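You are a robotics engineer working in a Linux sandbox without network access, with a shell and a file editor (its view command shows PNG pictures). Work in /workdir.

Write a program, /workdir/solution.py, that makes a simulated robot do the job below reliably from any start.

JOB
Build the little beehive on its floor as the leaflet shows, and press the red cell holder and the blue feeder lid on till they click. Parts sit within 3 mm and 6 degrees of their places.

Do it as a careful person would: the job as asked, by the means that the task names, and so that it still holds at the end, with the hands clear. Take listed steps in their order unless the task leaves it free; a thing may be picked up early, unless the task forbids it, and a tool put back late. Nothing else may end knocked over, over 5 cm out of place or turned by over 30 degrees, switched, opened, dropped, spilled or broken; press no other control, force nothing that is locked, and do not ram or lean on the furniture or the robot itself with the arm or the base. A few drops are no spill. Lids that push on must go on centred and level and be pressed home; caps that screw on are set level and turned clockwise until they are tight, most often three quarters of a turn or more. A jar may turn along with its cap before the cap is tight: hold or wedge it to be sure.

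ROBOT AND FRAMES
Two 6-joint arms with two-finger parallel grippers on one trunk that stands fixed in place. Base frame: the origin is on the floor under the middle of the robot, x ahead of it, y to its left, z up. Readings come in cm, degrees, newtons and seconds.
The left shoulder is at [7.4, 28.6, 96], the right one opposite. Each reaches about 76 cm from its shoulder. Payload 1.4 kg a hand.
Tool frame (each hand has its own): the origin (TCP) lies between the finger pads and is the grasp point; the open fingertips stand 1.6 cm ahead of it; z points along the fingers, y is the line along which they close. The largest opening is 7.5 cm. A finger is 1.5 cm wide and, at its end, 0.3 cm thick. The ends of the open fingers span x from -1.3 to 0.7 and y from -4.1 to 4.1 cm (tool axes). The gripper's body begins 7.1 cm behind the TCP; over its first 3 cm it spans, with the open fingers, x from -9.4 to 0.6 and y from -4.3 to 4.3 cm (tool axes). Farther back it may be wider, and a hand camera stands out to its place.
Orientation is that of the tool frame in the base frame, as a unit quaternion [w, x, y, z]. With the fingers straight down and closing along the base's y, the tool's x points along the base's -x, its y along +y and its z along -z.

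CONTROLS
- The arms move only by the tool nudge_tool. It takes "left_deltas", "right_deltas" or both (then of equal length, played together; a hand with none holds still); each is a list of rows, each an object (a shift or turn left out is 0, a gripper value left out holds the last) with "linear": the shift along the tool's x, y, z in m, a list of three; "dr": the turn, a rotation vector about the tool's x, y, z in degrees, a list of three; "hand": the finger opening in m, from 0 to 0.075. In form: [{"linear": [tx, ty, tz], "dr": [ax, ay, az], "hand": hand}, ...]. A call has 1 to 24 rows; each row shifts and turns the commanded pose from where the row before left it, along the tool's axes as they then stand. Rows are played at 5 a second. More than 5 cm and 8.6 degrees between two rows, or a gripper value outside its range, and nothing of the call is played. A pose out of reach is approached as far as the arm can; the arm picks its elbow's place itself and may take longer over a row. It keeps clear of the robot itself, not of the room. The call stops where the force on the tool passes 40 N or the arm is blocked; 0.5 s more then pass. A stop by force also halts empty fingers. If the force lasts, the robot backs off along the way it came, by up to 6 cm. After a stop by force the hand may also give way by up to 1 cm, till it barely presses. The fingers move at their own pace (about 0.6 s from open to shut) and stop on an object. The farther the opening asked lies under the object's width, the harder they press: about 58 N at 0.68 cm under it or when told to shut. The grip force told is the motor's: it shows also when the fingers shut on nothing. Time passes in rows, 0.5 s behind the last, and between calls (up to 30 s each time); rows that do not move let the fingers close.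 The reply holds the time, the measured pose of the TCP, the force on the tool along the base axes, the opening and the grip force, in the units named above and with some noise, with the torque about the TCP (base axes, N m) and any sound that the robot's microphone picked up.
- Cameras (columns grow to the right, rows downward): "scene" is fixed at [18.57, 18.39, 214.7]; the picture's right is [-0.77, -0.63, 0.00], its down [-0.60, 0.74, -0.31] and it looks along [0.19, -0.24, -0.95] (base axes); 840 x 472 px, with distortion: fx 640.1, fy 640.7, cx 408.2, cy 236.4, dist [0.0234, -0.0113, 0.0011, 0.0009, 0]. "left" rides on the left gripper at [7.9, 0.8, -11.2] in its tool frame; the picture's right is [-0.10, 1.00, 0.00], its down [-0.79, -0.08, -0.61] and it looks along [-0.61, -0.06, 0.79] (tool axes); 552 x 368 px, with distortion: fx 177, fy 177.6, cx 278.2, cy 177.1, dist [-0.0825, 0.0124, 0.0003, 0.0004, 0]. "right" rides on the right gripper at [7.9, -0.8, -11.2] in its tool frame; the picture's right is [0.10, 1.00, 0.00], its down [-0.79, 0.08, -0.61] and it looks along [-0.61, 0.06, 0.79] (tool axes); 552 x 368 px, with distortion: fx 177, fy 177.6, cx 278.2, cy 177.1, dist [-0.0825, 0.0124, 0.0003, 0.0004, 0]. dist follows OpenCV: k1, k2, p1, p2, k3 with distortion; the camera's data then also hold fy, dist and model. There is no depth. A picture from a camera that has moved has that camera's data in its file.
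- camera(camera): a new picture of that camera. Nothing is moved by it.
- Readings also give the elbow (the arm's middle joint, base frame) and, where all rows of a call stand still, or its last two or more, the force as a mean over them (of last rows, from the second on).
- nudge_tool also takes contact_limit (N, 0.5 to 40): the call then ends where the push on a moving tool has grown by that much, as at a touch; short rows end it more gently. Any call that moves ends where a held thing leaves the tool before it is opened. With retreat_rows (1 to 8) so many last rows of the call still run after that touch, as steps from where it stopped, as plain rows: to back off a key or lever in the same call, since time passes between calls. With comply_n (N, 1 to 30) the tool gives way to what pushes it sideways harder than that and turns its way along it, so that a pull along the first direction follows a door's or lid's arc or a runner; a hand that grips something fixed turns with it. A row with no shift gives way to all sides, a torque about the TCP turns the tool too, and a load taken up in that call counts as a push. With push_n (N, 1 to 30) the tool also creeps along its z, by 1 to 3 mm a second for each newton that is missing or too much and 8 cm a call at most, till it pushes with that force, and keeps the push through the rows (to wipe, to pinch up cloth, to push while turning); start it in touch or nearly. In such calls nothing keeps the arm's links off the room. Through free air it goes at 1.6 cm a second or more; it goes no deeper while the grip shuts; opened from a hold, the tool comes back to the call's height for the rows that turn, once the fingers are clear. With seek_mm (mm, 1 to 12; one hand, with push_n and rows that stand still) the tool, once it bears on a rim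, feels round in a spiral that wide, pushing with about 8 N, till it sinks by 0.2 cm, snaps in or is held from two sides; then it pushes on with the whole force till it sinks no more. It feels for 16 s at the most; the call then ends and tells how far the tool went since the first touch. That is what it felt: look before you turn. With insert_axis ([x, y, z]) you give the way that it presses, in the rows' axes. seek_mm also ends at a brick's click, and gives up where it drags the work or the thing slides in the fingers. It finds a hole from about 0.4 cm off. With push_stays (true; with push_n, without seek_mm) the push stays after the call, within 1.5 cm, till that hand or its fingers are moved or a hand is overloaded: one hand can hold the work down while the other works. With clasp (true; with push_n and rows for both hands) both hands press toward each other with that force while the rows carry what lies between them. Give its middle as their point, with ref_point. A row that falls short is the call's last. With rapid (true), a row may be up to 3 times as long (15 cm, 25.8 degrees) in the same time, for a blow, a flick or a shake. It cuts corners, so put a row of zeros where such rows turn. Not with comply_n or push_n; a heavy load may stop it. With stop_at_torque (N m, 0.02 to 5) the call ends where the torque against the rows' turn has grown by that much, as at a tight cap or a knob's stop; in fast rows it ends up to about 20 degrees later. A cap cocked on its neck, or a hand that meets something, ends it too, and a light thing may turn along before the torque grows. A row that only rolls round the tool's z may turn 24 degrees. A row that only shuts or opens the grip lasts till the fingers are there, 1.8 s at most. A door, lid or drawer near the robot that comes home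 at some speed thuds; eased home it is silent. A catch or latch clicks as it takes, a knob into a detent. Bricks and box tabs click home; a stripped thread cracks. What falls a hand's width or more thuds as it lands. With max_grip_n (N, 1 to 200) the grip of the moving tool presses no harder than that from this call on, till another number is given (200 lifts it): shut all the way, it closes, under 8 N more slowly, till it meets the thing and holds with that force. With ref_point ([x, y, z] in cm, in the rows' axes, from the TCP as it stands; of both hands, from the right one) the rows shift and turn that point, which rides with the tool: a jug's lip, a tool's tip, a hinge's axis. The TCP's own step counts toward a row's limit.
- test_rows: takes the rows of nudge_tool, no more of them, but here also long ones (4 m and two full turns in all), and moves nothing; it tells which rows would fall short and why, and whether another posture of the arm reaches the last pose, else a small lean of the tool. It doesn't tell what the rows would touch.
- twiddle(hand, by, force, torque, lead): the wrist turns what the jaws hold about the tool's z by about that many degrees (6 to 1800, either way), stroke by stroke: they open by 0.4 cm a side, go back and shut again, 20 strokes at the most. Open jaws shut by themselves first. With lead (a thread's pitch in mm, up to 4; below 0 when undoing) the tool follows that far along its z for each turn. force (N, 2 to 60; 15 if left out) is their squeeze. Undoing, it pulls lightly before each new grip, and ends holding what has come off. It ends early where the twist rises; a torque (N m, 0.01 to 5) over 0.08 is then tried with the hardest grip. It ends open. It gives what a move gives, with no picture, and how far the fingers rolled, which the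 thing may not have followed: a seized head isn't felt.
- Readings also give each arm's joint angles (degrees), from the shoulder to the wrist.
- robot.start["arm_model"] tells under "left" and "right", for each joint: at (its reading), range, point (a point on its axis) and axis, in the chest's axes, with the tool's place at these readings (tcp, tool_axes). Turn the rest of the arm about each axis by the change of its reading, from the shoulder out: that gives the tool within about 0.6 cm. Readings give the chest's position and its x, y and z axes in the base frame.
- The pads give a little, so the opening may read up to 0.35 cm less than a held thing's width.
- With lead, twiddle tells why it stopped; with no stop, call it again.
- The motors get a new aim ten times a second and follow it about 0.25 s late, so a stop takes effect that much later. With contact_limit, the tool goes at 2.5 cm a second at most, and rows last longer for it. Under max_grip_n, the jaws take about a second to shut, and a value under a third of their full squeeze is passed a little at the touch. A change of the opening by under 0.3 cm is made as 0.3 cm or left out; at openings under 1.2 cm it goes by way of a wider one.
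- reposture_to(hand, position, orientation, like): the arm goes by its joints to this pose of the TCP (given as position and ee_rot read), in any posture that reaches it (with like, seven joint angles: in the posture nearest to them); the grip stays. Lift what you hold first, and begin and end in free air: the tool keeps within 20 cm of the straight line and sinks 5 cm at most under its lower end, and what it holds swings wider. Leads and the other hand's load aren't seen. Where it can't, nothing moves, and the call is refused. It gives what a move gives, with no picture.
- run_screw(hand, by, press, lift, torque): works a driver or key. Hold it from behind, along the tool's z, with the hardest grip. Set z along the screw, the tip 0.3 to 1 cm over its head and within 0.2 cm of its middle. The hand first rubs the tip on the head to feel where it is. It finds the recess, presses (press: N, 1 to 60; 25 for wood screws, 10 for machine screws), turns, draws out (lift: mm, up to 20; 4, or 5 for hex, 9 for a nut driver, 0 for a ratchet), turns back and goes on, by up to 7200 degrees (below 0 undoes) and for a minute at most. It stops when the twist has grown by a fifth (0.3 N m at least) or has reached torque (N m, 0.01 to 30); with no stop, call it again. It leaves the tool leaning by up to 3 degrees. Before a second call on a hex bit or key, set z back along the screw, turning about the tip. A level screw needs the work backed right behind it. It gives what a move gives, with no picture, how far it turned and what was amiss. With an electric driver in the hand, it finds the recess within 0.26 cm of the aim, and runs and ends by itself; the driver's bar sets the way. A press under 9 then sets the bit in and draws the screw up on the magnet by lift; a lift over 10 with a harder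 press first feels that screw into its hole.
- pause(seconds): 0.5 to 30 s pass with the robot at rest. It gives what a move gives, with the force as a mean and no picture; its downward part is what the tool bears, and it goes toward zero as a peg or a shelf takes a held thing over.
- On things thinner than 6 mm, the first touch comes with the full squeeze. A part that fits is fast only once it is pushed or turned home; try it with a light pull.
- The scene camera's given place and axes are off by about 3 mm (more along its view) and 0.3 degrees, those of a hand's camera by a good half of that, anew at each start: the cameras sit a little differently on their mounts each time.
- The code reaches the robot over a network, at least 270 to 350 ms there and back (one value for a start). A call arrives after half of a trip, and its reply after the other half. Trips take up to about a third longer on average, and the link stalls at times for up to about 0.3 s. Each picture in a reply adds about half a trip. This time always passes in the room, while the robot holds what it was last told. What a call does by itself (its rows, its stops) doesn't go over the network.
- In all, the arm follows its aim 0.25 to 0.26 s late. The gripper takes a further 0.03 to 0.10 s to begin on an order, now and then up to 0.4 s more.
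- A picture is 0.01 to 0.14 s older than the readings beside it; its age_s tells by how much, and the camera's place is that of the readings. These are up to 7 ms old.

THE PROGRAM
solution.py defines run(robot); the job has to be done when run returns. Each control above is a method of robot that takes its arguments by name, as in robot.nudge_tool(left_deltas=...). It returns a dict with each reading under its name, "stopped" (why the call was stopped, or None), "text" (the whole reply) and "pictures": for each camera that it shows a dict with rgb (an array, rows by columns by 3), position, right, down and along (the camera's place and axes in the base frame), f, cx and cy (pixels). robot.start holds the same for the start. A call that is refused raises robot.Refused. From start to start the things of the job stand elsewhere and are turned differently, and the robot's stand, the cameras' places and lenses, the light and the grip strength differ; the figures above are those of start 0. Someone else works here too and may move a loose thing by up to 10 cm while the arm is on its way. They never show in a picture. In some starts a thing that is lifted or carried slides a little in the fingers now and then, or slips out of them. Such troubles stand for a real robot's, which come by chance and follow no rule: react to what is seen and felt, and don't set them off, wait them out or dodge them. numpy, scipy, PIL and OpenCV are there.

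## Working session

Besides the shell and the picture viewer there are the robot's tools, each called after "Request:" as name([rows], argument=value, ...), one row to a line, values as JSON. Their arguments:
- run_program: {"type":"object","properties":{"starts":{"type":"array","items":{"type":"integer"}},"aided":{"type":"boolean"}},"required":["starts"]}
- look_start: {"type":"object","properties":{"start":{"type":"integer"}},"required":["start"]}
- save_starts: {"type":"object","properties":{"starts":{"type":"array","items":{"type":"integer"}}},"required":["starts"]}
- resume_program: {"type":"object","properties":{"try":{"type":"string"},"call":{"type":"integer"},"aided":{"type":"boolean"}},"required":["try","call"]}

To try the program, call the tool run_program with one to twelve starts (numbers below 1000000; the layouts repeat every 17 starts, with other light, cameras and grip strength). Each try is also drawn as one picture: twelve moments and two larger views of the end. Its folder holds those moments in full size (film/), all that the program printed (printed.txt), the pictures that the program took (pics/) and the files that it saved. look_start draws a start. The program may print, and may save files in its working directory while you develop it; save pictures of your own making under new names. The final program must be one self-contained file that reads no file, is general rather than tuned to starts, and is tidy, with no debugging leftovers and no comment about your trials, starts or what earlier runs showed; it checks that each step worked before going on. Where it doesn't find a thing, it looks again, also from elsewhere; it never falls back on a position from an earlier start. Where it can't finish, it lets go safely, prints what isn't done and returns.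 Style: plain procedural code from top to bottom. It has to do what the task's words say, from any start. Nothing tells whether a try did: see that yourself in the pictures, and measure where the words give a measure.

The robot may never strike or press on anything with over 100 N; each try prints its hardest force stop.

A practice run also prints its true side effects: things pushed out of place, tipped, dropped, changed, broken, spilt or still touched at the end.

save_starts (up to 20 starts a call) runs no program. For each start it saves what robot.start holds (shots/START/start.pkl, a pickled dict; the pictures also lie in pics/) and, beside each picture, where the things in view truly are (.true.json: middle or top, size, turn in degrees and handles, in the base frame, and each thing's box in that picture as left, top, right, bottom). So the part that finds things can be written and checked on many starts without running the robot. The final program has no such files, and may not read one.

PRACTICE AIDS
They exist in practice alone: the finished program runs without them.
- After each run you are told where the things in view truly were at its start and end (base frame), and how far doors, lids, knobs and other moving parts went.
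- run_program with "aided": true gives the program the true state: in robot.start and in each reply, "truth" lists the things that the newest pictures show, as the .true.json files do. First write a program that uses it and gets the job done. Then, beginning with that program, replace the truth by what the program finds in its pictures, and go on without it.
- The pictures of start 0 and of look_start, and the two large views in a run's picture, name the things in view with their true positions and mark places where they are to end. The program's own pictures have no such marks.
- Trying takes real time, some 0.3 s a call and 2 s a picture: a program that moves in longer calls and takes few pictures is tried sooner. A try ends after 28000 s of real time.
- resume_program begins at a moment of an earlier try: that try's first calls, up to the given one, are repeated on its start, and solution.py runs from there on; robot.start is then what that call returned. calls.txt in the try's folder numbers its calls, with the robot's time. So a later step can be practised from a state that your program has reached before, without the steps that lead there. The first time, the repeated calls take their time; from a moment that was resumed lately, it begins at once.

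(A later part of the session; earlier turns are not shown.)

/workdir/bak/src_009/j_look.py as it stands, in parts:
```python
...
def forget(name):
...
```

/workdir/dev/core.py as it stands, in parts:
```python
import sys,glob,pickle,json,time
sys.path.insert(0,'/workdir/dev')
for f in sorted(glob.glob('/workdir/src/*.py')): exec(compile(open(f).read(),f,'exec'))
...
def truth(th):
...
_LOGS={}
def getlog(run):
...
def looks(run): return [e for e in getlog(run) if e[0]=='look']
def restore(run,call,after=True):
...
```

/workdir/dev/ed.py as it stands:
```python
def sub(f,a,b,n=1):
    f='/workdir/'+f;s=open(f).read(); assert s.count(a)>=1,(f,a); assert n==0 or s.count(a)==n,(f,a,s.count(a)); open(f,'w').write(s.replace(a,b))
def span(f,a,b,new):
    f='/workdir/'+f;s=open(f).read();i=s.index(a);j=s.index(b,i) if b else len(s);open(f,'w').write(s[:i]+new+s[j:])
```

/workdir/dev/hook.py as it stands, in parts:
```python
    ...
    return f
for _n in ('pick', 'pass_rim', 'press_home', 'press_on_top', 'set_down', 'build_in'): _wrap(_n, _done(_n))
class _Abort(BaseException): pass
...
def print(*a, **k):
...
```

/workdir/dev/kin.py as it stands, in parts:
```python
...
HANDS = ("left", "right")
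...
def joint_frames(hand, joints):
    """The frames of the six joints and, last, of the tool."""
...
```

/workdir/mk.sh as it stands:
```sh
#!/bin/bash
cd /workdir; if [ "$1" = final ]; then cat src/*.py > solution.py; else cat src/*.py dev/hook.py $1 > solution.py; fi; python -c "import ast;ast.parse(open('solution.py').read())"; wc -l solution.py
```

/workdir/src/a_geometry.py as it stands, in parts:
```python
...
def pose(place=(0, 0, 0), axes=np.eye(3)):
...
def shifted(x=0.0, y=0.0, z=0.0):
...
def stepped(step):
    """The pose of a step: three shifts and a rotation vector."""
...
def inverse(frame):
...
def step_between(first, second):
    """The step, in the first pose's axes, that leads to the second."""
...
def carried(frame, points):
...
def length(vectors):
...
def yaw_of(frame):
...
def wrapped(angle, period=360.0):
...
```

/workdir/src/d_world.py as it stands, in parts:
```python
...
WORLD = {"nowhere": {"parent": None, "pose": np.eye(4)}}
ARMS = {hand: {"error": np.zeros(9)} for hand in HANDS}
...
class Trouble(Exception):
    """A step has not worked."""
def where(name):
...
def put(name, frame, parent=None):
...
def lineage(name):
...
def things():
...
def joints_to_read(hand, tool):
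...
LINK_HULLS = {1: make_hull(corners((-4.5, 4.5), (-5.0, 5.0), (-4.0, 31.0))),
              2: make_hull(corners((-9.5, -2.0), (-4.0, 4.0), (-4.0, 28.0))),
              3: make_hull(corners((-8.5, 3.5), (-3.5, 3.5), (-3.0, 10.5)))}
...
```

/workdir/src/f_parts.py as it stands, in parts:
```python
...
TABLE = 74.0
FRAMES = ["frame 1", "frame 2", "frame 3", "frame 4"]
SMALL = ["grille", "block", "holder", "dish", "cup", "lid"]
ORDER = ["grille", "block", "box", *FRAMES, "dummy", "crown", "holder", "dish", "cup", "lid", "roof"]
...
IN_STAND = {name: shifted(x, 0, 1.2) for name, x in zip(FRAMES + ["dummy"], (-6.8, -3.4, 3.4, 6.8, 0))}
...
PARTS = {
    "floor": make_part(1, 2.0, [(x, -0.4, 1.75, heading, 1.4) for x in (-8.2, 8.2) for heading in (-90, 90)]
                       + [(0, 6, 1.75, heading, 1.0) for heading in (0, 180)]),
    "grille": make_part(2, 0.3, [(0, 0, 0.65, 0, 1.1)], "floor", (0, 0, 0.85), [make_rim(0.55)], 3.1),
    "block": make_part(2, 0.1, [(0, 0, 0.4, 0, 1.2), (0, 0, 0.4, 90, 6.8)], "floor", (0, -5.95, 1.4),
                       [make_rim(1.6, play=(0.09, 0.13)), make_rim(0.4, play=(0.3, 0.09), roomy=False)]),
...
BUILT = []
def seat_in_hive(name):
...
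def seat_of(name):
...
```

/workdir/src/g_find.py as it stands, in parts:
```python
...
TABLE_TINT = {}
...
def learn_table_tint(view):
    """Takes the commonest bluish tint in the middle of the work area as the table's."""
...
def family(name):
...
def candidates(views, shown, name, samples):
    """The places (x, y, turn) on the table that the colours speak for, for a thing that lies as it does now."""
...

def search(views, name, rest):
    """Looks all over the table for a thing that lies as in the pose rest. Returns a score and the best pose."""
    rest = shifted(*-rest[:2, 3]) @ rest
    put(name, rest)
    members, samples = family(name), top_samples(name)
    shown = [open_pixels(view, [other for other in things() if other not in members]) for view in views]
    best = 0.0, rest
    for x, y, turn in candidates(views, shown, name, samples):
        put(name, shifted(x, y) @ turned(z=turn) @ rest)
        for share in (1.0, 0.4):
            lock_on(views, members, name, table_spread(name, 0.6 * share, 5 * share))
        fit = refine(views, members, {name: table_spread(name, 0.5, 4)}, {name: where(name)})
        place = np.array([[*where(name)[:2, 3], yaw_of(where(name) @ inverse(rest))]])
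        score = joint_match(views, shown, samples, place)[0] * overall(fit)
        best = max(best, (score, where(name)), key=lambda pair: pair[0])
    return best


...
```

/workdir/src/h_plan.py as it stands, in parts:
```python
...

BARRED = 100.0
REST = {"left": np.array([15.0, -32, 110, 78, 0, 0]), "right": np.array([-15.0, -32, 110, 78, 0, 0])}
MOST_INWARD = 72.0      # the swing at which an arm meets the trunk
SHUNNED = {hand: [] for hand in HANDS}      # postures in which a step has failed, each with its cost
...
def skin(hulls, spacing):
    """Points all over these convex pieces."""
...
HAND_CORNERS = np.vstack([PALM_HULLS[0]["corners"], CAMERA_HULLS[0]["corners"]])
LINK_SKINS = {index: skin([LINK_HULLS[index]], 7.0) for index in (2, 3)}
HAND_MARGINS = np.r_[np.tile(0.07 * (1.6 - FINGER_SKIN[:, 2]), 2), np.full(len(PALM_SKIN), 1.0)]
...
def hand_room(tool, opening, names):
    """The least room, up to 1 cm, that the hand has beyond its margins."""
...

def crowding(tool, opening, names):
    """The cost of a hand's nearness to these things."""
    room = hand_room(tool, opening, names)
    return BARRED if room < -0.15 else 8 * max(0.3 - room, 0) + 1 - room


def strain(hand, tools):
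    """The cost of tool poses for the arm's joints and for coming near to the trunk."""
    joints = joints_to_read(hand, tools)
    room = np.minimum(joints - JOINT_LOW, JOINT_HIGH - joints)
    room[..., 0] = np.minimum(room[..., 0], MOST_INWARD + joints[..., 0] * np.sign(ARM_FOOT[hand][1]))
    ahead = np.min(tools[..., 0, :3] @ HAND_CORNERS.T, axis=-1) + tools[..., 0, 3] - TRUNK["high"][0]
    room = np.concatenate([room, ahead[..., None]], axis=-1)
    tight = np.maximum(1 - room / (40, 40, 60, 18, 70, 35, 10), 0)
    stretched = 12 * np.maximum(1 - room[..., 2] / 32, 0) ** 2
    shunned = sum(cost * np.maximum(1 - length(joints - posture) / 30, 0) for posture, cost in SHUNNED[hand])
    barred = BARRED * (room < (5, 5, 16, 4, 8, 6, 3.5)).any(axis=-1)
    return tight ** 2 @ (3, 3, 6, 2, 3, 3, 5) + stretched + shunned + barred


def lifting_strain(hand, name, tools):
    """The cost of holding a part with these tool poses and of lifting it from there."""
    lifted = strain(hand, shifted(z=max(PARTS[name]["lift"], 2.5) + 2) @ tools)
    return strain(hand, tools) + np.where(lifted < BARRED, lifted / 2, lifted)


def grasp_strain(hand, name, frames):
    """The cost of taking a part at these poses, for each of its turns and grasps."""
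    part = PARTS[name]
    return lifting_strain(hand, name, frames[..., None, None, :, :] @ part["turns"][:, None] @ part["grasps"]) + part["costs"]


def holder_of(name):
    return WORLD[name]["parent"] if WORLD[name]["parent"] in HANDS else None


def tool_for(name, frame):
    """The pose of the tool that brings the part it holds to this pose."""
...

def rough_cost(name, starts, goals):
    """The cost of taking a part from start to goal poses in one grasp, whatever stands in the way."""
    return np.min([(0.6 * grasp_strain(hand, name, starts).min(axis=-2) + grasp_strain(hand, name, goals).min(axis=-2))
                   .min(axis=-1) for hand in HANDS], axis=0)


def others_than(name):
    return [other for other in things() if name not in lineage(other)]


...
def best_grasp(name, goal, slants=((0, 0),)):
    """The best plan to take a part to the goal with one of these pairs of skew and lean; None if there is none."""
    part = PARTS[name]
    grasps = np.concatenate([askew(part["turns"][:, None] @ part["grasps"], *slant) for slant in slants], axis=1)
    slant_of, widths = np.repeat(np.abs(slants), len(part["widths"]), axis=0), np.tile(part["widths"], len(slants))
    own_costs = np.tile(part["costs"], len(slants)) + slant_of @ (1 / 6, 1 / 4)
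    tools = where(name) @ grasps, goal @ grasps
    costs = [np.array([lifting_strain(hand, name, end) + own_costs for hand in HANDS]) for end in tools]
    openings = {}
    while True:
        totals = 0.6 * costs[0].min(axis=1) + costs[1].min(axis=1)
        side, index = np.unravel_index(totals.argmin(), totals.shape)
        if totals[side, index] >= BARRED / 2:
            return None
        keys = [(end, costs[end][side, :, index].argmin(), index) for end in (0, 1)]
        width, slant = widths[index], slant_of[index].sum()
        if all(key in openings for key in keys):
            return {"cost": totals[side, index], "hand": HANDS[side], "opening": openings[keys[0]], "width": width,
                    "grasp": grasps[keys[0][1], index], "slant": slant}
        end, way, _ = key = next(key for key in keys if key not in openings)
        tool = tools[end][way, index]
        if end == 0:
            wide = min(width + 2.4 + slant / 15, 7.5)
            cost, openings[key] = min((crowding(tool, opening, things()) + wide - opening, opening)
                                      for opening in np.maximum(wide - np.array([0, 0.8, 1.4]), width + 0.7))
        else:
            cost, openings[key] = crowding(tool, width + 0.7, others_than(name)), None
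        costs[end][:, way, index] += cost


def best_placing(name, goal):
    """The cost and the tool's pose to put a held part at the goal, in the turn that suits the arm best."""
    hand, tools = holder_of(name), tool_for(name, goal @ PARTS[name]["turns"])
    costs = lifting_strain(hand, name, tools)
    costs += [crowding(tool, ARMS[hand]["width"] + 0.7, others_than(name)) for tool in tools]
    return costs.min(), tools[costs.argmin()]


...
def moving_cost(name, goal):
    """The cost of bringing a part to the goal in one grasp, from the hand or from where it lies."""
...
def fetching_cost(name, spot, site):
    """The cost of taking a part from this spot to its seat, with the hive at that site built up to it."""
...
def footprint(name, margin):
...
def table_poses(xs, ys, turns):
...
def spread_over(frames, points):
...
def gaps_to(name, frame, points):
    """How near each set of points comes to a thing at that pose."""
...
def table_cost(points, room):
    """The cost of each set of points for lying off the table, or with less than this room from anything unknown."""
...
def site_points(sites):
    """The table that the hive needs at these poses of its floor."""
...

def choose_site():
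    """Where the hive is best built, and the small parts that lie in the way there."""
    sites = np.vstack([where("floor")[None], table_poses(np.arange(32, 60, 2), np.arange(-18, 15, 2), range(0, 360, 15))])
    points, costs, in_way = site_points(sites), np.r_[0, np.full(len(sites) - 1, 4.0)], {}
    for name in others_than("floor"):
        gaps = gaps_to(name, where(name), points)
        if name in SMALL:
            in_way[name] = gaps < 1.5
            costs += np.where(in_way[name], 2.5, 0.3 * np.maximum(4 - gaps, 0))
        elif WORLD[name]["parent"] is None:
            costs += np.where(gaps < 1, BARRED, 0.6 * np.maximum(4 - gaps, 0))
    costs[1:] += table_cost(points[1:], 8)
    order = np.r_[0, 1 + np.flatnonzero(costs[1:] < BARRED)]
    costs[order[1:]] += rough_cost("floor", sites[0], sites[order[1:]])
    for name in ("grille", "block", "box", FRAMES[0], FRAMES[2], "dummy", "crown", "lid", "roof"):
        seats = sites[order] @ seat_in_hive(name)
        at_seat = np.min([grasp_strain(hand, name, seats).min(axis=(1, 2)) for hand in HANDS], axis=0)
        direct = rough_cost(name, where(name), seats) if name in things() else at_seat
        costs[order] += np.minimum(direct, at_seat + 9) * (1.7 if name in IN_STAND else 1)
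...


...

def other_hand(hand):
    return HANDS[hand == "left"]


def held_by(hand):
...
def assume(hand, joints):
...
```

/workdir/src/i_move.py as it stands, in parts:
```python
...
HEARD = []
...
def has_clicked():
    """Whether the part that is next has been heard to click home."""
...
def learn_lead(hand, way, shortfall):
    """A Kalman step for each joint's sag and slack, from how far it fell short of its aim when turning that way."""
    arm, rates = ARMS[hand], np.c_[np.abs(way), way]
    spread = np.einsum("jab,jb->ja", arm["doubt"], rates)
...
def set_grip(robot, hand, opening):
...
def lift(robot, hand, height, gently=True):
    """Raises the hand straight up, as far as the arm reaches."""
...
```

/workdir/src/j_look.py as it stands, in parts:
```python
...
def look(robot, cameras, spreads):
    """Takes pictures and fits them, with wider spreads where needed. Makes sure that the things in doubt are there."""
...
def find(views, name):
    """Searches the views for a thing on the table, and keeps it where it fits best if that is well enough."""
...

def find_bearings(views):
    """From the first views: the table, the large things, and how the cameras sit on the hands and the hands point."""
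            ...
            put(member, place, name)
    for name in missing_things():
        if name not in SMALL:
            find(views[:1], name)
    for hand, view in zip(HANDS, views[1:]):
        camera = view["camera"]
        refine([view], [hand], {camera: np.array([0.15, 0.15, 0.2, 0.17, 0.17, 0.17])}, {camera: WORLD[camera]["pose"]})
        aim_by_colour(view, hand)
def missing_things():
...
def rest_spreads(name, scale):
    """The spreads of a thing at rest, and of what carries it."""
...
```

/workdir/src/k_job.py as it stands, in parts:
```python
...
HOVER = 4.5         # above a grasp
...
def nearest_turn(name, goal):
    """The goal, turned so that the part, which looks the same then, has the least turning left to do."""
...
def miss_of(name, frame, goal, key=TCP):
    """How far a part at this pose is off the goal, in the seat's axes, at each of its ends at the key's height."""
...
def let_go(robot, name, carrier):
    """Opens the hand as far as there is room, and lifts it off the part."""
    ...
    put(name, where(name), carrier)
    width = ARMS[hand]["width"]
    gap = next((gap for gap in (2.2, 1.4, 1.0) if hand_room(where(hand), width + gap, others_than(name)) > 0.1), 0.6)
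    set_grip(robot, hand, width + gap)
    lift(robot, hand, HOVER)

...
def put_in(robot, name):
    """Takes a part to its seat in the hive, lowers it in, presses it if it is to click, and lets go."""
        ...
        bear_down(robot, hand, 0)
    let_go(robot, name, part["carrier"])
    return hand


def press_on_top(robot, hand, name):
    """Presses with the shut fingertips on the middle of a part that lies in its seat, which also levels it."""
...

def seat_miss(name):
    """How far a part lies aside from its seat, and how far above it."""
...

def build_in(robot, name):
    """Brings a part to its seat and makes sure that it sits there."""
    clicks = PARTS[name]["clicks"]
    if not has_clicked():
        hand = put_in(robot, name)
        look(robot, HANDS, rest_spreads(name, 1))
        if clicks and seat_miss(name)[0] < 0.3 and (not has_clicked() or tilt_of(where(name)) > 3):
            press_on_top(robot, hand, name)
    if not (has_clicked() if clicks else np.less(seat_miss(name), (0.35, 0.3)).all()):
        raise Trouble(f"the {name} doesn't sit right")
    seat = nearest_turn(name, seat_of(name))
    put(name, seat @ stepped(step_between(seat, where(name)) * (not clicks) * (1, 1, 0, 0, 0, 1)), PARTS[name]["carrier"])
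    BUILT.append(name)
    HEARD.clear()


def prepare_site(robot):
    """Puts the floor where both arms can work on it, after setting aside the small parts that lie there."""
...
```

View /workdir/v/s.png

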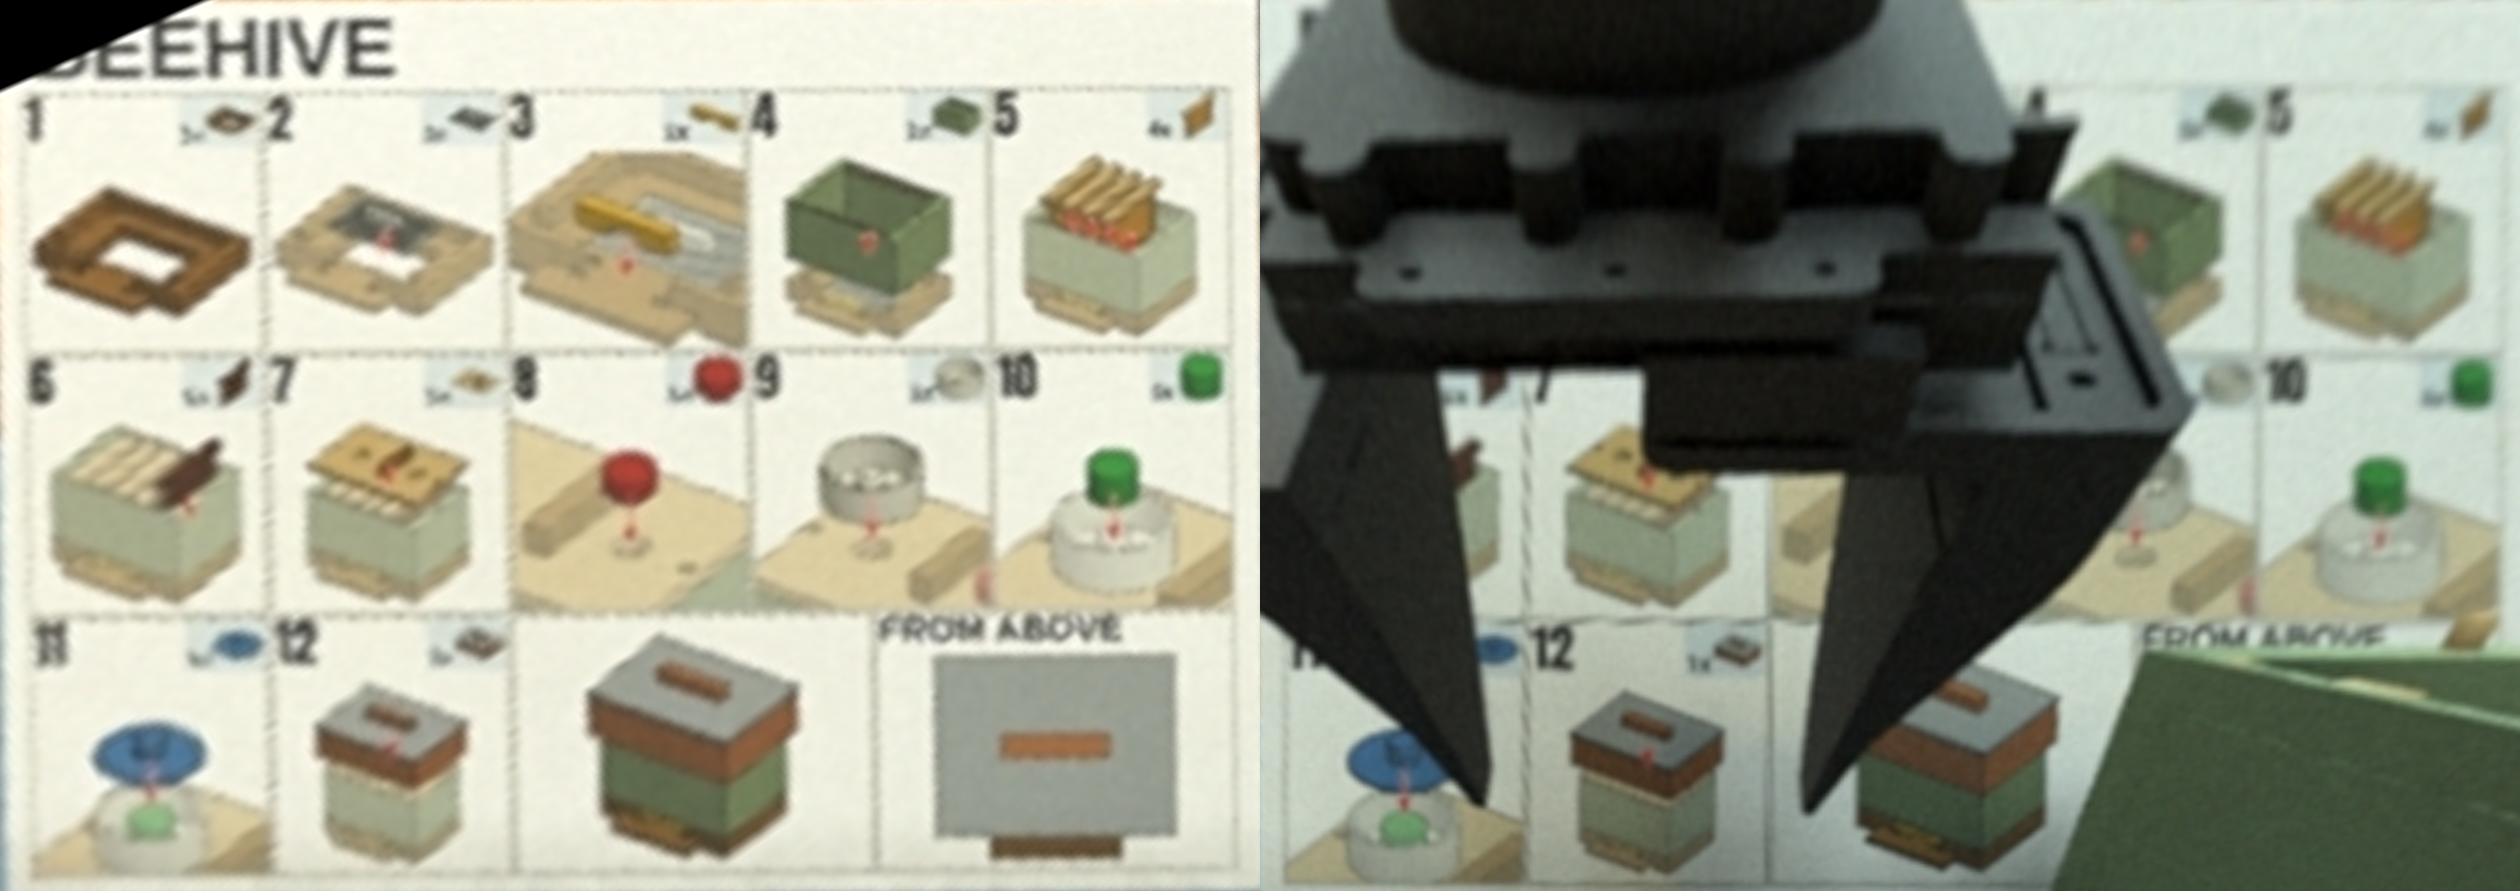

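View /workdir/start0/pics/000_scene.png

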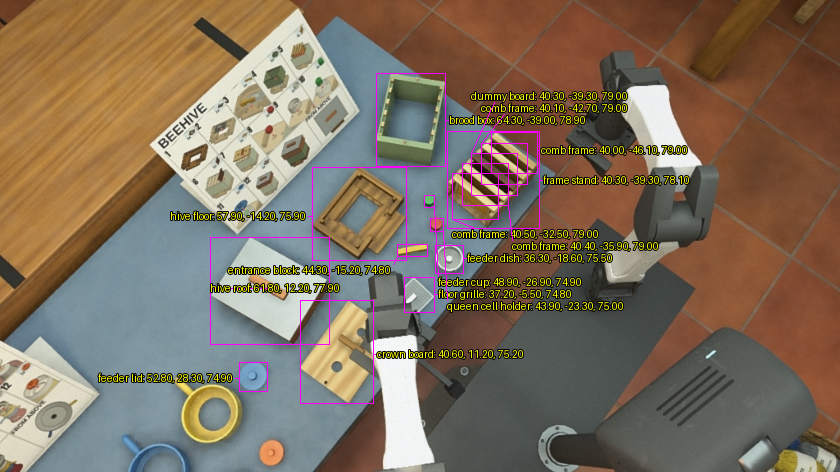

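```bash
cd /workdir/dev; cp -r ../src ../src_016; cat > /tmp/p1.py <<'E'
import sys;sys.path.insert(0,'/workdir/dev')
from ed import *
K='src/k_job.py';H='src/h_plan.py';G='src/g_find.py';J='src/j_look.py';I='src/i_move.py'
span(K,'def press_on_top','def seat_miss','')
span(K,'def build_in','def prepare_site','''def build_in(robot, name):
    """Brings a part to its seat and makes sure that it sits there. It is then reckoned in the hive's own turn."""
    clicks = PARTS[name]["clicks"]
    if not has_clicked():
        put_in(robot, name)
        look(robot, HANDS, rest_spreads(name, 1))
    if not (has_clicked() if clicks else sits_right(name)):
        raise Trouble(f"the {name} doesn't sit right")
    seat = seat_of(name)
    off = where(name) @ inverse(nearest_turn(name, seat)) @ seat
    put(name, seat @ stepped(step_between(seat, off) * (not clicks) * (1, 1, 0, 0, 0, 1)), PARTS[name]["carrier"])
    BUILT.append(name)
    HEARD.clear()


''')
span(K,'def seat_miss','def build_in','''def sits_right(name):
    off = miss_of(name, where(name), seat_of(name), PARTS[name]["rims"][-1]["key"])
    return length(off[:, :2]).max() < 0.35 and off[:, 2].max() < 0.3


''')
sub(K,'''    let_go(robot, name, part["carrier"])
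    return hand
''','''    let_go(robot, name, part["carrier"])
''')
sub('dev/hook.py',"'press_on_top', ","")
# flip check
sub(G,'''def search(views, name, rest):
    """Looks all over the table for a thing that lies as in the pose rest. Returns a score and the best pose."""''','''def search(views, name, rest, places=()):
    """Looks for a thing that lies as in the pose rest, at these places or all over the table. Returns a score and the
    best pose."""''')
sub(G,'in candidates(views, shown, name, samples):','in places or candidates(views, shown, name, samples):')
sub(J,'''def find_bearings(views):''','''def settle_turn(views, name):
    """Decides which way round a thing lies that looks nearly the same after half a turn."""
    places = [(*where(name)[:2, 3], yaw_of(where(name)) + turn) for turn in (0, 180)]
    put(name, search(views, name, shifted(z=TABLE), places)[1])


def find_bearings(views):''')
sub(J,'''        for name in missing_things():
            find(views, name)
        if count''','''        for name in missing_things():
            find(views, name)
        for name in ("floor", "crown"):
            if family(name) == [name] and WORLD[name]["parent"] is None:
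                settle_turn(views, name)
        if count''')
E
python /tmp/p1.py; export OMP_NUM_THREADS=1 OPENBLAS_NUM_THREADS=1; cat > flip1.py <<'E'
from core import *
import os,core
for run in sorted(os.listdir('/workdir/runs'))[int(sys.argv[1])::2]:
    if run[:3] not in ('012','014','015','016'): continue
    try: Ls=[e for e in looks(run) if len(e[2])==3][:3]
    except Exception: continue
    out=[]
    for e in Ls:
        for name in ('floor','crown'):
            V,_=restore(run,e[1]);T=truth(e[7])
            if not TABLE_TINT:
                for v in V: learn_table_tint(v)
            if name not in T or WORLD[name]['parent'] is not None or family(name)!=[name]: continue
            y=yaw_of(where(name));y+=180*(abs(wrapped(y-yaw_of(T[name])))>90);p=where(name)[:2,3].copy()
            s=[search(V,name,shifted(z=TABLE),[(*p,y+t)])[0] for t in (0,180)]
            out.append(f'{name[0]}{e[1]} {s[0]:.2f}/{s[1]:.2f}'+'!!!'*int(s[0]<1.05*s[1]))
    print(run,' '.join(out),flush=True);core._LOGS.clear()
E
(python flip1.py 0 > /tmp/f0.txt 2>&1 & python flip1.py 1 > /tmp/f1.txt 2>&1; wait); cat /tmp/f0.txt /tmp/f1.txt
```

```text
012_start0 f7 0.35/0.24 c7 0.61/0.46 f14 0.38/0.20 c14 0.52/0.43 c244 0.59/0.43
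012_start14 f7 0.28/0.18 f14 0.33/0.13 c14 0.59/0.42
014_start11 f7 0.33/0.28 f14 0.44/0.29 c14 0.46/0.38 c200 0.52/0.41
014_start16 f7 0.38/0.27 f14 0.40/0.33 c14 0.53/0.41 c357 0.54/0.45
014_start3 f7 0.34/0.22 f14 0.40/0.26 c14 0.52/0.43 c527 0.60/0.48
014_start9 f7 0.36/0.24 c7 0.62/0.53 f14 0.44/0.27 c14 0.49/0.41 c210 0.64/0.51
015_start12 c7 0.58/0.44 c14 0.56/0.43
015_start16 f7 0.39/0.27 c7 0.54/0.41 f14 0.37/0.26 c14 0.49/0.41
015_start3 f7 0.34/0.29 f14 0.41/0.28 c14 0.57/0.42 f96 0.31/0.20
015_start7 f7 0.42/0.27 c7 0.60/0.48 f14 0.41/0.27 c14 0.58/0.45
016_start10 f7 0.36/0.27 f14 0.42/0.27 c14 0.58/0.44
016_start16 f7 0.36/0.35!!! f14 0.42/0.27 c14 0.51/0.45 f26 0.38/0.31 c26 0.58/0.38
016_start4 f7 0.39/0.26 c7 0.58/0.40 f14 0.37/0.25 c14 0.56/0.39
016_start9 f7 0.39/0.27 c7 0.68/0.50 f14 0.43/0.23 c14 0.50/0.39 c242 0.06/0.06!!!
012_start13 f14 0.35/0.24 c14 0.31/0.22 f21 0.46/0.23 c21 0.26/0.21
012_start6 f7 0.52/0.32 c7 0.39/0.28 f14 0.51/0.31 c14 0.31/0.26
014_start1 f7 0.38/0.28 f14 0.41/0.35 c14 0.59/0.43 f101 0.41/0.27 c101 0.54/0.45
014_start15 f7 0.35/0.27 c7 0.63/0.49 f14 0.41/0.32 c14 0.60/0.48 c238 0.63/0.49
014_start2 f7 0.40/0.25 f14 0.41/0.24 c14 0.55/0.45 c223 0.57/0.45
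014_start8 f7 0.39/0.26 c7 0.52/0.41 f14 0.36/0.23 c14 0.47/0.39 f21 0.37/0.29 c21 0.47/0.36
015_start1 f7 0.38/0.29 f14 0.39/0.28 c14 0.58/0.42 f95 0.40/0.26
015_start15 f7 0.38/0.26 c7 0.62/0.49 f14 0.38/0.28 c14 0.64/0.48
015_start2 f7 0.40/0.22 f14 0.42/0.20 c14 0.55/0.38
015_start4 c7 0.56/0.43 f14 0.35/0.24 c14 0.53/0.42 f27 0.36/0.27 c27 0.55/0.41
016_start1 f7 0.36/0.25 f14 0.42/0.33 c14 0.54/0.43 f96 0.38/0.30 c96 0.61/0.42
016_start11 f7 0.35/0.23 f14 0.42/0.33 c14 0.47/0.37 f40 0.37/0.23 c40 0.52/0.45
016_start2 f7 0.40/0.27 f14 0.41/0.26 c14 0.55/0.43
016_start7 f7 0.40/0.26 c7 0.61/0.48 f14 0.41/0.25 c14 0.61/0.45 f33 0.44/0.32 c33 0.61/0.44
```

```bash
cd /workdir/dev; export OMP_NUM_THREADS=1 OPENBLAS_NUM_THREADS=1; cat > lk.py <<'E'
from core import *
import os,core
SK={i:skin([LINK_HULLS[i]],3.0) for i in (2,3)};print([len(s) for s in SK.values()])
for run in sorted(os.listdir('/workdir/runs')):
    if run[:3] not in ('012','014','016'): continue
    try: L=getlog(run)
    except Exception: continue
    out=[];W=None
    for e in L:
        if e[0]=='look': WORLD.clear();WORLD.update(e[4][0]);W=1
        if e[0]=='creep' and W:
            h=e[2];a=e[5];fr=joint_frames(h,a['joints']+a['error'][:6])
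            for i in (2,3):
                P=carried(fr[i],SK[i])+a['error'][6:]
                g,n=min((gaps_to(n,where(n),P),n) for n in things() if h not in lineage(n))
                out.append((round(g,1),e[1],i,n))
    out.sort();print(run,[(float(a),*b) for a,*b in out[:60:10]],flush=True);core._LOGS.clear()
E
python lk.py; grep -l "leant" ../runs/*/trace.txt; cat > cg.py <<'E'
from core import *
import os,core
for run in ['016_start7','016_start4','016_start10','016_start2','014_start3','014_start8','014_start15']:
    out=[]
    tr=[l for l in open(f'/workdir/runs/{run}/trace.txt') if ' grip ' in l and l.split()[4] not in ('0','7.5')]
    for l in tr:
        c=int(l[1:].split()[0]);h=l.split()[3];e=[e for e in looks(run) if e[1]<c][-1];WORLD.clear();WORLD.update(e[4][0])
        cr=[x for x in getlog(run) if x[0]=='creep' and x[1]<c and x[2]==h][-1];ARMS[h].update(cr[5]);assume(h,cr[5]['joints'])
        if not held_by(h): continue
        n=held_by(h)[0];w=ARMS[h]['width']
        out.append(f"{n}:{float(l.split()[4])-w:.1f}"+str([round(float(hand_room(where(h),w+g,others_than(n))),2) for g in (2.2,1.4,1.0,.6)]))
    print(run,' '.join(o for o in out if '[1.0,' not in o));core._LOGS.clear()
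E
python cg.py
```

```text
[98, 86]
012_start0 [(4.8, 79, 3, 'box'), (8.7, 34, 3, 'box'), (10.3, 57, 3, 'roof'), (11.2, 77, 2, 'box'), (11.8, 35, 3, 'box'), (13.0, 92, 3, 'stand')]
012_start13 [(8.0, 46, 3, 'roof'), (13.9, 89, 3, 'box'), (14.7, 43, 2, 'roof'), (16.2, 123, 3, 'frame 1'), (19.3, 89, 2, 'box'), (20.8, 32, 2, 'floor')]
012_start14 [(5.4, 53, 3, 'box'), (10.2, 56, 3, 'box'), (13.0, 40, 3, 'roof'), (14.1, 34, 2, 'roof'), (14.8, 164, 3, 'box'), (15.2, 71, 3, 'crown')]
012_start6 [(5.2, 57, 3, 'roof'), (6.6, 294, 3, 'crown'), (7.7, 80, 3, 'roof'), (9.4, 41, 3, 'frame 4'), (10.4, 195, 3, 'box'), (11.7, 69, 3, 'floor')]
014_start1 [(7.2, 79, 3, 'frame 4'), (9.5, 56, 3, 'roof'), (11.6, 89, 3, 'frame 1'), (12.5, 107, 3, 'frame 1'), (13.4, 20, 3, 'stand'), (14.4, 152, 3, 'frame 1')]
014_start11 [(6.5, 67, 3, 'stand'), (7.3, 225, 3, 'frame 4'), (7.7, 218, 3, 'frame 4'), (8.0, 96, 3, 'frame 2'), (8.2, 248, 3, 'frame 4'), (8.5, 117, 3, 'frame 4')]
014_start15 [(3.1, 667, 3, 'crown'), (7.4, 667, 2, 'crown'), (8.7, 523, 3, 'box'), (9.7, 539, 3, 'roof'), (10.7, 167, 3, 'roof'), (11.2, 45, 3, 'roof')]
014_start16 [(6.0, 80, 3, 'frame 4'), (7.0, 116, 3, 'roof'), (8.5, 30, 3, 'roof'), (9.0, 987, 3, 'stand'), (9.3, 138, 3, 'roof'), (9.4, 962, 3, 'stand')]
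014_start2 [(6.7, 57, 3, 'roof'), (8.2, 80, 3, 'frame 1'), (8.8, 201, 3, 'stand'), (10.9, 60, 3, 'roof'), (11.5, 441, 3, 'floor'), (11.7, 603, 3, 'floor')]
014_start3 [(4.5, 657, 3, 'crown'), (6.6, 842, 3, 'crown'), (7.6, 113, 3, 'box'), (8.3, 78, 3, 'roof'), (8.9, 844, 2, 'crown'), (9.8, 115, 3, 'box')]
014_start8 [(4.0, 722, 3, 'crown'), (5.6, 726, 3, 'crown'), (7.0, 89, 3, 'roof'), (7.3, 724, 2, 'crown'), (8.5, 118, 3, 'roof'), (9.1, 153, 3, 'box')]
014_start9 [(3.9, 247, 3, 'dummy'), (6.2, 296, 3, 'dummy'), (8.3, 271, 2, 'frame 2'), (9.7, 106, 3, 'box'), (11.1, 93, 3, 'box'), (11.5, 64, 3, 'box')]
016_start1 [(6.6, 81, 3, 'frame 1'), (9.6, 32, 3, 'roof'), (12.2, 50, 3, 'stand'), (13.4, 22, 3, 'crown'), (15.3, 19, 3, 'crown'), (17.0, 59, 2, 'lid')]
016_start10 [(4.5, 726, 3, 'crown'), (6.7, 86, 3, 'box'), (8.5, 60, 3, 'roof'), (9.1, 58, 3, 'roof'), (10.2, 35, 3, 'roof'), (11.0, 119, 3, 'roof')]
016_start11 [(7.8, 57, 3, 'frame 3'), (8.7, 120, 3, 'frame 4'), (9.6, 163, 3, 'roof'), (10.0, 159, 3, 'roof'), (10.5, 69, 3, 'roof'), (11.6, 221, 3, 'box')]
016_start16 [(3.0, 68, 3, 'roof'), (6.2, 182, 3, 'box'), (7.8, 180, 3, 'box'), (8.6, 809, 3, 'box'), (9.1, 679, 3, 'roof'), (9.2, 474, 3, 'frame 1')]
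016_start2 [(2.6, 783, 3, 'crown'), (7.0, 103, 3, 'box'), (8.3, 173, 3, 'roof'), (9.1, 115, 3, 'box'), (9.8, 57, 3, 'roof'), (10.8, 90, 3, 'stand')]
016_start4 [(2.4, 601, 3, 'crown'), (5.7, 460, 3, 'box'), (6.8, 115, 3, 'roof'), (7.9, 81, 3, 'box'), (8.7, 464, 3, 'box'), (10.5, 514, 2, 'crown')]
016_start7 [(0.0, 737, 3, 'crown'), (5.0, 761, 3, 'stand'), (7.5, 661, 3, 'box'), (8.0, 212, 3, 'stand'), (8.4, 189, 3, 'frame 1'), (8.7, 178, 3, 'frame 1')]
016_start9 [(7.6, 1111, 3, 'crown'), (9.9, 72, 3, 'box'), (10.6, 339, 3, 'box'), (10.8, 325, 3, 'box'), (11.1, 330, 3, 'box'), (11.3, 331, 3, 'box')]
../runs/016_start7/trace.txt
016_start7 grille:2.2[0.73, 0.74, 0.74, 0.74] block:2.2[0.2, 0.34, 0.34, 0.34] holder:2.2[0.86, 0.86, 0.86, 0.87] cup:2.2[0.48, 0.48, 0.48, 0.48] block:2.2[0.42, 0.42, 0.42, 0.42] frame 1:0.6[-0.66, -0.34, -0.23, -0.05] frame 2:1.4[-0.02, 0.38, 0.58, 0.78] frame 3:1.4[0.05, 0.45, 0.65, 0.84] frame 4:1.4[0.02, 0.42, 0.62, 0.82] dummy:0.6[-0.57, -0.26, -0.06, 0.14] holder:2.2[0.99, 0.99, 0.99, 0.99] dish:2.2[0.57, 0.57, 0.57, 0.58] cup:1.4[-0.26, 0.1, 0.25, 0.3]
016_start4 grille:2.2[0.96, 0.96, 0.96, 0.96] holder:2.2[0.49, 0.5, 0.5, 0.51] block:2.2[0.6, 0.6, 0.61, 0.61] frame 1:0.6[-0.52, -0.21, -0.04, 0.12] frame 2:1.4[-0.02, 0.34, 0.53, 0.73] frame 3:2.2[0.23, 0.61, 0.79, 0.98] frame 4:2.2[0.1, 0.49, 0.69, 0.89] dummy:0.6[-0.67, -0.31, -0.2, 0.0] crown:2.2[0.96, 0.97, 0.97, 0.97] holder:0.6[0.6, 0.6, 0.61, 0.61] dish:2.2[0.48, 0.49, 0.49, 0.49] cup:1.4[-0.17, 0.11, 0.29, 0.46] lid:2.2[0.78, 0.92, 0.89, 0.89] lid:2.2[0.71, 0.89, 0.84, 0.83]
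016_start10 grille:2.2[0.83, 0.84, 0.84, 0.84] block:2.2[0.25, 0.25, 0.25, 0.25] block:2.2[0.56, 0.56, 0.57, 0.57] frame 1:0.6[-0.49, -0.19, -0.02, 0.14] frame 2:1.4[-0.14, 0.21, 0.41, 0.61] frame 3:1.4[-0.03, 0.36, 0.56, 0.76] frame 4:1.4[-0.16, 0.21, 0.41, 0.61] dummy:0.6[-0.7, -0.34, -0.2, 0.0] holder:2.2[0.24, 0.51, 0.64, 0.72] holder:2.2[0.73, 0.74, 0.74, 0.74] dish:2.2[0.43, 0.44, 0.44, 0.45] cup:0.6[-0.21, -0.24, -0.11, -0.0] lid:2.2[0.63, 0.83, 0.8, 0.8]
016_start2 grille:2.2[0.77, 0.79, 0.8, 0.81] block:2.2[0.41, 0.42, 0.42, 0.42] holder:2.2[0.63, 0.63, 0.63, 0.63] cup:1.4[0.06, 0.42, 0.55, 0.63] block:2.2[0.41, 0.42, 0.42, 0.42] frame 1:1.0[-0.22, 0.08, 0.28, 0.48] frame 2:2.2[0.48, 0.88, 1.0, 1.0] frame 3:2.2[0.41, 0.81, 1.0, 1.0] frame 4:2.2[0.31, 0.71, 0.91, 1.0] dummy:0.6[-0.67, -0.53, -0.33, -0.23] holder:2.2[0.83, 0.83, 0.84, 0.84] holder:2.2[0.85, 0.85, 0.85, 0.85] holder:2.2[0.45, 0.47, 0.48, 0.49] dish:2.2[0.17, 0.52, 0.53, 0.53] cup:0.6[-0.2, -0.1, 0.08, 0.26] lid:2.2[0.68, 0.85, 0.82, 0.78]
014_start3 grille:2.2[0.53, 0.54, 0.54, 0.54] dish:2.2[0.36, 0.6, 0.74, 0.79] block:2.2[0.37, 0.37, 0.37, 0.37] holder:1.4[-0.05, 0.22, 0.22, 0.22] floor:1.4[-0.22, 0.16, 0.18, 0.18] block:2.2[0.17, 0.18, 0.18, 0.18] block:2.2[0.57, 0.57, 0.57, 0.57] frame 1:0.6[-0.62, -0.34, -0.15, -0.02] frame 2:1.4[0.01, 0.38, 0.57, 0.77] frame 3:1.4[0.04, 0.4, 0.6, 0.8] frame 4:1.4[-0.0, 0.39, 0.59, 0.79] dummy:0.6[-0.55, -0.27, -0.1, 0.05] holder:2.2[0.49, 0.75, 0.9, 1.0] holder:1.4[0.06, 0.29, 0.41, 0.49] holder:2.2[0.27, 0.59, 0.68, 0.68] dish:2.2[0.54, 0.54, 0.55, 0.55] cup:1.0[-0.23, -0.03, 0.15, 0.3] lid:2.2[0.7, 0.78, 0.73, 0.73]
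014_start8 grille:2.2[0.76, 0.76, 0.76, 0.77] dish:2.2[0.7, 0.71, 0.71, 0.71] block:2.2[0.81, 0.82, 0.82, 0.82] holder:1.4[-0.12, 0.18, 0.18, 0.18] block:2.2[0.25, 0.26, 0.26, 0.27] frame 4:1.4[-0.01, 0.39, 0.59, 0.79] dummy:0.6[-0.67, -0.36, -0.16, -0.04] crown:2.2[0.8, 0.8, 0.8, 0.8] holder:2.2[0.65, 0.66, 0.66, 0.66] dish:2.2[0.7, 0.7, 0.7, 0.7] cup:1.0[-0.18, 0.03, 0.22, 0.39] lid:2.2[0.74, 0.93, 0.87, 0.85]
014_start15 block:2.2[0.25, 0.41, 0.41, 0.41] holder:2.2[0.74, 0.75, 0.75, 0.75] block:2.2[0.49, 0.49, 0.49, 0.49] frame 1:0.6[-0.55, -0.26, -0.06, 0.04] frame 2:1.4[-0.12, 0.18, 0.38, 0.58] frame 3:1.4[-0.02, 0.36, 0.56, 0.76] frame 4:1.4[0.0, 0.4, 0.6, 0.8] dummy:0.6[-0.61, -0.31, -0.2, -0.0] crown:2.2[0.8, 0.8, 0.8, 0.8] holder:2.2[0.67, 0.67, 0.68, 0.68] dish:2.2[0.54, 0.67, 0.67, 0.67] cup:1.0[-0.24, -0.0, 0.17, 0.34] lid:2.2[0.72, 0.86, 0.83, 0.82]
```

```bash
cd /workdir/dev; cat > /tmp/p2.py <<'E'
import sys;sys.path.insert(0,'/workdir/dev')
from ed import *
K='src/k_job.py';H='src/h_plan.py';G='src/g_find.py';J='src/j_look.py';I='src/i_move.py'
span(J,'def settle_turn','def find_bearings','''def settle_turn(views, name):
    """Turns a thing round that looks nearly the same after half a turn, if it fits clearly better that way."""
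    now = where(name)
    kept, other = (search(views, name, shifted(z=TABLE), [(*now[:2, 3], yaw_of(now) + turn)]) for turn in (0, 180))
    put(name, other[1] if other[0] > 1.05 * kept[0] + 0.01 else now)


''')
span(K,'    width = ARMS[hand]["width"]\n    gap = next','    lift(robot, hand, HOVER)','''    width, others = ARMS[hand]["width"], others_than(name)
    gap = max((2.2, 1.4, 1.0, 0.6), key=lambda gap: min(hand_room(where(hand), width + gap, others), 0.35) + gap / 50)
    set_grip(robot, hand, width + gap)
''')
# links
sub(H,'LINK_SKINS = {index: skin([LINK_HULLS[index]], 7.0) for index in (2, 3)}','LINK_SKINS = {index: skin([LINK_HULLS[index]], spacing) for index, spacing in ((2, 6.0), (3, 3.5))}')
span(H,'def crowding','def strain','''def crowding(hand, tool, opening, names):
    """The cost of the nearness of a hand and its forearm to these things."""
    room = hand_room(tool, opening, names)
    if room < -0.15:
        return BARRED
    frames = joint_frames(hand, joints_to_read(hand, tool))
    forearm = np.vstack([carried(frames[index], points) for index, points in LINK_SKINS.items()])
    gap = min(gaps_to(name, where(name), forearm) for name in names)
    return BARRED if gap < 1.5 else 8 * max(0.3 - room, 0) + 1 - room + max(4 - gap, 0)


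''')
sub(H,'''def strain(hand, tools):
    """The cost of tool poses for the arm's joints and for coming near to the trunk."""''','''def strain(hand, tools, placing=False):
    """The cost of tool poses for the arm's joints and for coming near to the trunk. A stretched arm is unsteady, which
    matters most in placing."""''')
sub(H,'stretched = 12 * np.maximum(1 - room[..., 2] / 32, 0) ** 2','stretched = (60 if placing else 8) * np.maximum(1 - room[..., 2] / 40, 0) ** 2')
sub(H,'def lifting_strain(hand, name, tools):','def lifting_strain(hand, name, tools, placing=False):')
sub(H,'return strain(hand, tools) + np.where','return strain(hand, tools, placing) + np.where')
span(H,'def grasp_strain','def holder_of','''def grasp_strain(hand, name, frames, placing=False):
    """The cost of holding a part at these poses, for each of its grasps, in the turn that suits the arm best."""
    part = PARTS[name]
    tools = frames[..., None, None, :, :] @ part["turns"][:, None] @ part["grasps"]
    return lifting_strain(hand, name, tools, placing).min(axis=-2) + part["costs"]


''')
span(H,'def rough_cost','def others_than','''def rough_cost(name, starts, goals):
    """The cost of taking a part from start to goal poses in one grasp, whatever stands in the way."""
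    costs = [0.6 * grasp_strain(hand, name, starts) + grasp_strain(hand, name, goals, True) for hand in HANDS]
    return np.min(costs, axis=(0, -1))


''')
span(H,'    tools = where(name) @ grasps, goal @ grasps','def best_placing','''    tools = where(name) @ grasps, goal @ grasps
    costs = [np.array([lifting_strain(hand, name, tools[end], end) + own_costs for hand in HANDS]) for end in (0, 1)]
    openings = {}
    while True:
        totals = 0.6 * costs[0].min(axis=1) + costs[1].min(axis=1)
        side, index = np.unravel_index(totals.argmin(), totals.shape)
        if totals[side, index] >= BARRED / 2:
            return None
        keys = [(end, side, costs[end][side, :, index].argmin(), index) for end in (0, 1)]
        hand, width, slant = HANDS[side], widths[index], slant_of[index].sum()
        if all(key in openings for key in keys):
            return {"cost": totals[side, index], "hand": hand, "opening": openings[keys[0]], "width": width,
                    "grasp": grasps[keys[0][2], index], "slant": slant}
        end, _, way, _ = key = next(key for key in keys if key not in openings)
        tool = tools[end][way, index]
        if end == 0:
            wide = min(width + 2.4 + slant / 15, 7.5)
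            cost, openings[key] = min((crowding(hand, tool, opening, things()) + wide - opening, opening)
                                      for opening in np.maximum(wide - np.array([0, 0.8, 1.4]), width + 0.7))
        else:
            cost, openings[key] = crowding(hand, tool, width + 0.7, others_than(name)), None
        costs[end][side, way, index] += cost


''')
sub(H,'''    costs = lifting_strain(hand, name, tools)
    costs += [crowding(tool, ARMS''','''    costs = lifting_strain(hand, name, tools, True)
    costs += [crowding(hand, tool, ARMS''')
span(H,'def choose_site','def other_hand','''def unlike(frames, costs, shift, turn):
    """The indices of these poses by rising cost, leaving out what is barred and what is much like an earlier one."""
    costs, turns = costs.copy(), np.array([yaw_of(frame) for frame in frames])
    while costs.size and costs.min() < BARRED:
        index = costs.argmin()
        costs[(length((frames - frames[index])[:, :2, 3]) < shift) & (abs(wrapped(turns - turns[index])) < turn)] = np.inf
        yield index


def building_cost(site, set_aside):
    """The cost of all grasps that it takes to build the hive at a site, with some small parts taken out of the way."""
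    now = dict(WORLD)
    for name in set_aside:
        forget(name)
    cost = 0 if np.allclose(site, where("floor")) else moving_cost("floor", site)
    put("floor", site)
    for name in ORDER:
        if cost < BARRED:
            direct = name in things() and best_grasp(name, seat_of(name))
            put(name, seat_of(name), PARTS[name]["carrier"])
            if not direct or direct["cost"] > REGRASP:
                again = moving_cost(name, seat_of(name)) / 1.6 + (2 if name in set_aside else 5 if name in SMALL else 12)
                cost += min(again, direct["cost"]) if direct else again
            else:
                cost += direct["cost"]
    WORLD.update(now)
    return cost


def choose_site():
    """Where the hive is best built, and the small parts that lie in the way there."""
    sites = table_poses(np.arange(32, 60, 2), np.arange(-18, 15, 2), range(0, 360, 15))
    sites = np.vstack([where("floor")[None], sites])
    points, costs, in_way = site_points(sites), np.r_[0, np.full(len(sites) - 1, 4.0)], {}
    for name in others_than("floor"):
        gaps = gaps_to(name, where(name), points)
        if name in SMALL:
            in_way[name] = gaps < 1.5
            costs += np.where(in_way[name], 2.5, 0.3 * np.maximum(4 - gaps, 0))
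        elif WORLD[name]["parent"] is None:
            costs += np.where(gaps < 1, BARRED, 0.6 * np.maximum(4 - gaps, 0))
    costs[1:] += table_cost(points[1:], 8)
    costs[0] = min(costs[0], 10)
    rough, free = costs.copy(), np.flatnonzero(costs < BARRED)
    rough[free[1:]] += rough_cost("floor", sites[0], sites[free[1:]])
    for name in ("grille", "block", "box", FRAMES[0], FRAMES[2], "dummy", "crown", "lid", "roof"):
        seats = sites[free] @ seat_in_hive(name)
        at_seat = np.min([grasp_strain(hand, name, seats, True) for hand in HANDS], axis=(0, -1))
        direct = rough_cost(name, where(name), seats) if name in things() else at_seat
        rough[free] += np.minimum(direct, at_seat + 9) * (1.7 if name in IN_STAND else 1) / 1.5
    best = np.inf, 0
    for count, index in enumerate(itertools.islice(unlike(sites, rough, 5, 25), 30)):
        if count < 6 or best[0] > BARRED:
            cost = costs[index] + building_cost(sites[index], [name for name in in_way if in_way[name][index]])
            best = min(best, (cost, index))
    return sites[best[1]], [name for name in in_way if in_way[name][best[1]]]


def choose_spot(name, site):
    """A free pose on the table, off the hive's site, that a part can be put at. Best is one from which it can be taken
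    straight to its seat; else one that is unlike its present pose will do."""
    part, hand = PARTS[name], holder_of(name)
    spots = table_poses(np.arange(22, 68, 2), np.arange(-46, 47, 2), np.arange(0, 360 / len(part["turns"]), 22.5))
    points = spread_over(spots, footprint(name, 0.3))
    gaps = np.min([gaps_to(other, where(other), points) for other in others_than(name)]
                  + [gaps_to(other, site, points) - 1 for other in ("floor", "roof")], axis=0)
    costs = table_cost(points, 16) + np.where(gaps > 1.5, 0.5 * np.maximum(7 - gaps, 0), BARRED)
    spots, costs = spots[costs < BARRED], costs[costs < BARRED]
    if hand:
        rough = lifting_strain(hand, name, tool_for(name, spots[:, None] @ part["turns"]), True).min(axis=1)
    else:
        away = length((spots - where(name))[:, :2, 3])
        costs += 20 * (np.abs(spots - where(name))[:, :2, :2].max(axis=(1, 2)) * (not part["round"]) + away / 12 < 0.5)
        rough = np.minimum(rough_cost(name, where(name), spots), BARRED / 3 + away / 3)
    rough += np.minimum(rough_cost(name, spots, site @ seat_in_hive(name)), BARRED / 4)
    best = BARRED, None
    for count, index in enumerate(itertools.islice(unlike(spots, costs + rough, 3, 20), 60)):
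        if count < 12 or best[0] > BARRED / 3:
            cost = costs[index] + moving_cost(name, spots[index])
            if cost < best[0]:
                cost += min(fetching_cost(name, spots[index], site), BARRED / 3)
                best = min(best, (cost, spots[index]), key=lambda pair: pair[0])
    if best[1] is None:
        raise Trouble(f"there is no room for the {name}")
    return best[1]


''')
sub(H,'BARRED = 100.0\n','BARRED = 100.0\nREGRASP = 14.0          # above this cost a part is set down and taken anew, where that is cheaper\n')
# unasked joints
sub(I,'''    """A Kalman step for each joint's sag and slack, from how far it fell short of its aim when turning that way."""
    arm, rates = ARMS[hand], np.c_[np.abs(way), way]''','''    """A Kalman step for each joint's sag and slack, from how far it fell short of its aim when turning that way, or
    strayed when it was to stand still."""
    arm, rates = ARMS[hand], np.c_[(way != 0) | (np.abs(shortfall) > 0.25), way]''')
E
python /tmp/p2.py; sed -n '/^def put_in/,/^def sits_right/p' ../src/k_job.py | head -12
```

```text
def put_in(robot, name):
    """Takes a part to its seat in the hive, lowers it in, presses it if it is to click, and lets go."""
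    part, last_rim = PARTS[name], PARTS[name]["rims"][-1]
    if moving_cost(name, seat_of(name)) > BARRED / 4 or name in loose_things() and not best_grasp(name, seat_of(name)):
        set_down(robot, name, choose_spot(name, where("floor")))
    if not holder_of(name):
        pick(robot, name, seat_of(name))
    hand = holder_of(name)
    height = carry_over(robot, name, seat_of(name))
    travel(robot, other_hand(hand), plan_watch(hand, name, height), 7.5)
    watch(robot, name, 1)
    if part["lift"] > part["rims"][0]["height"] + 3:
```

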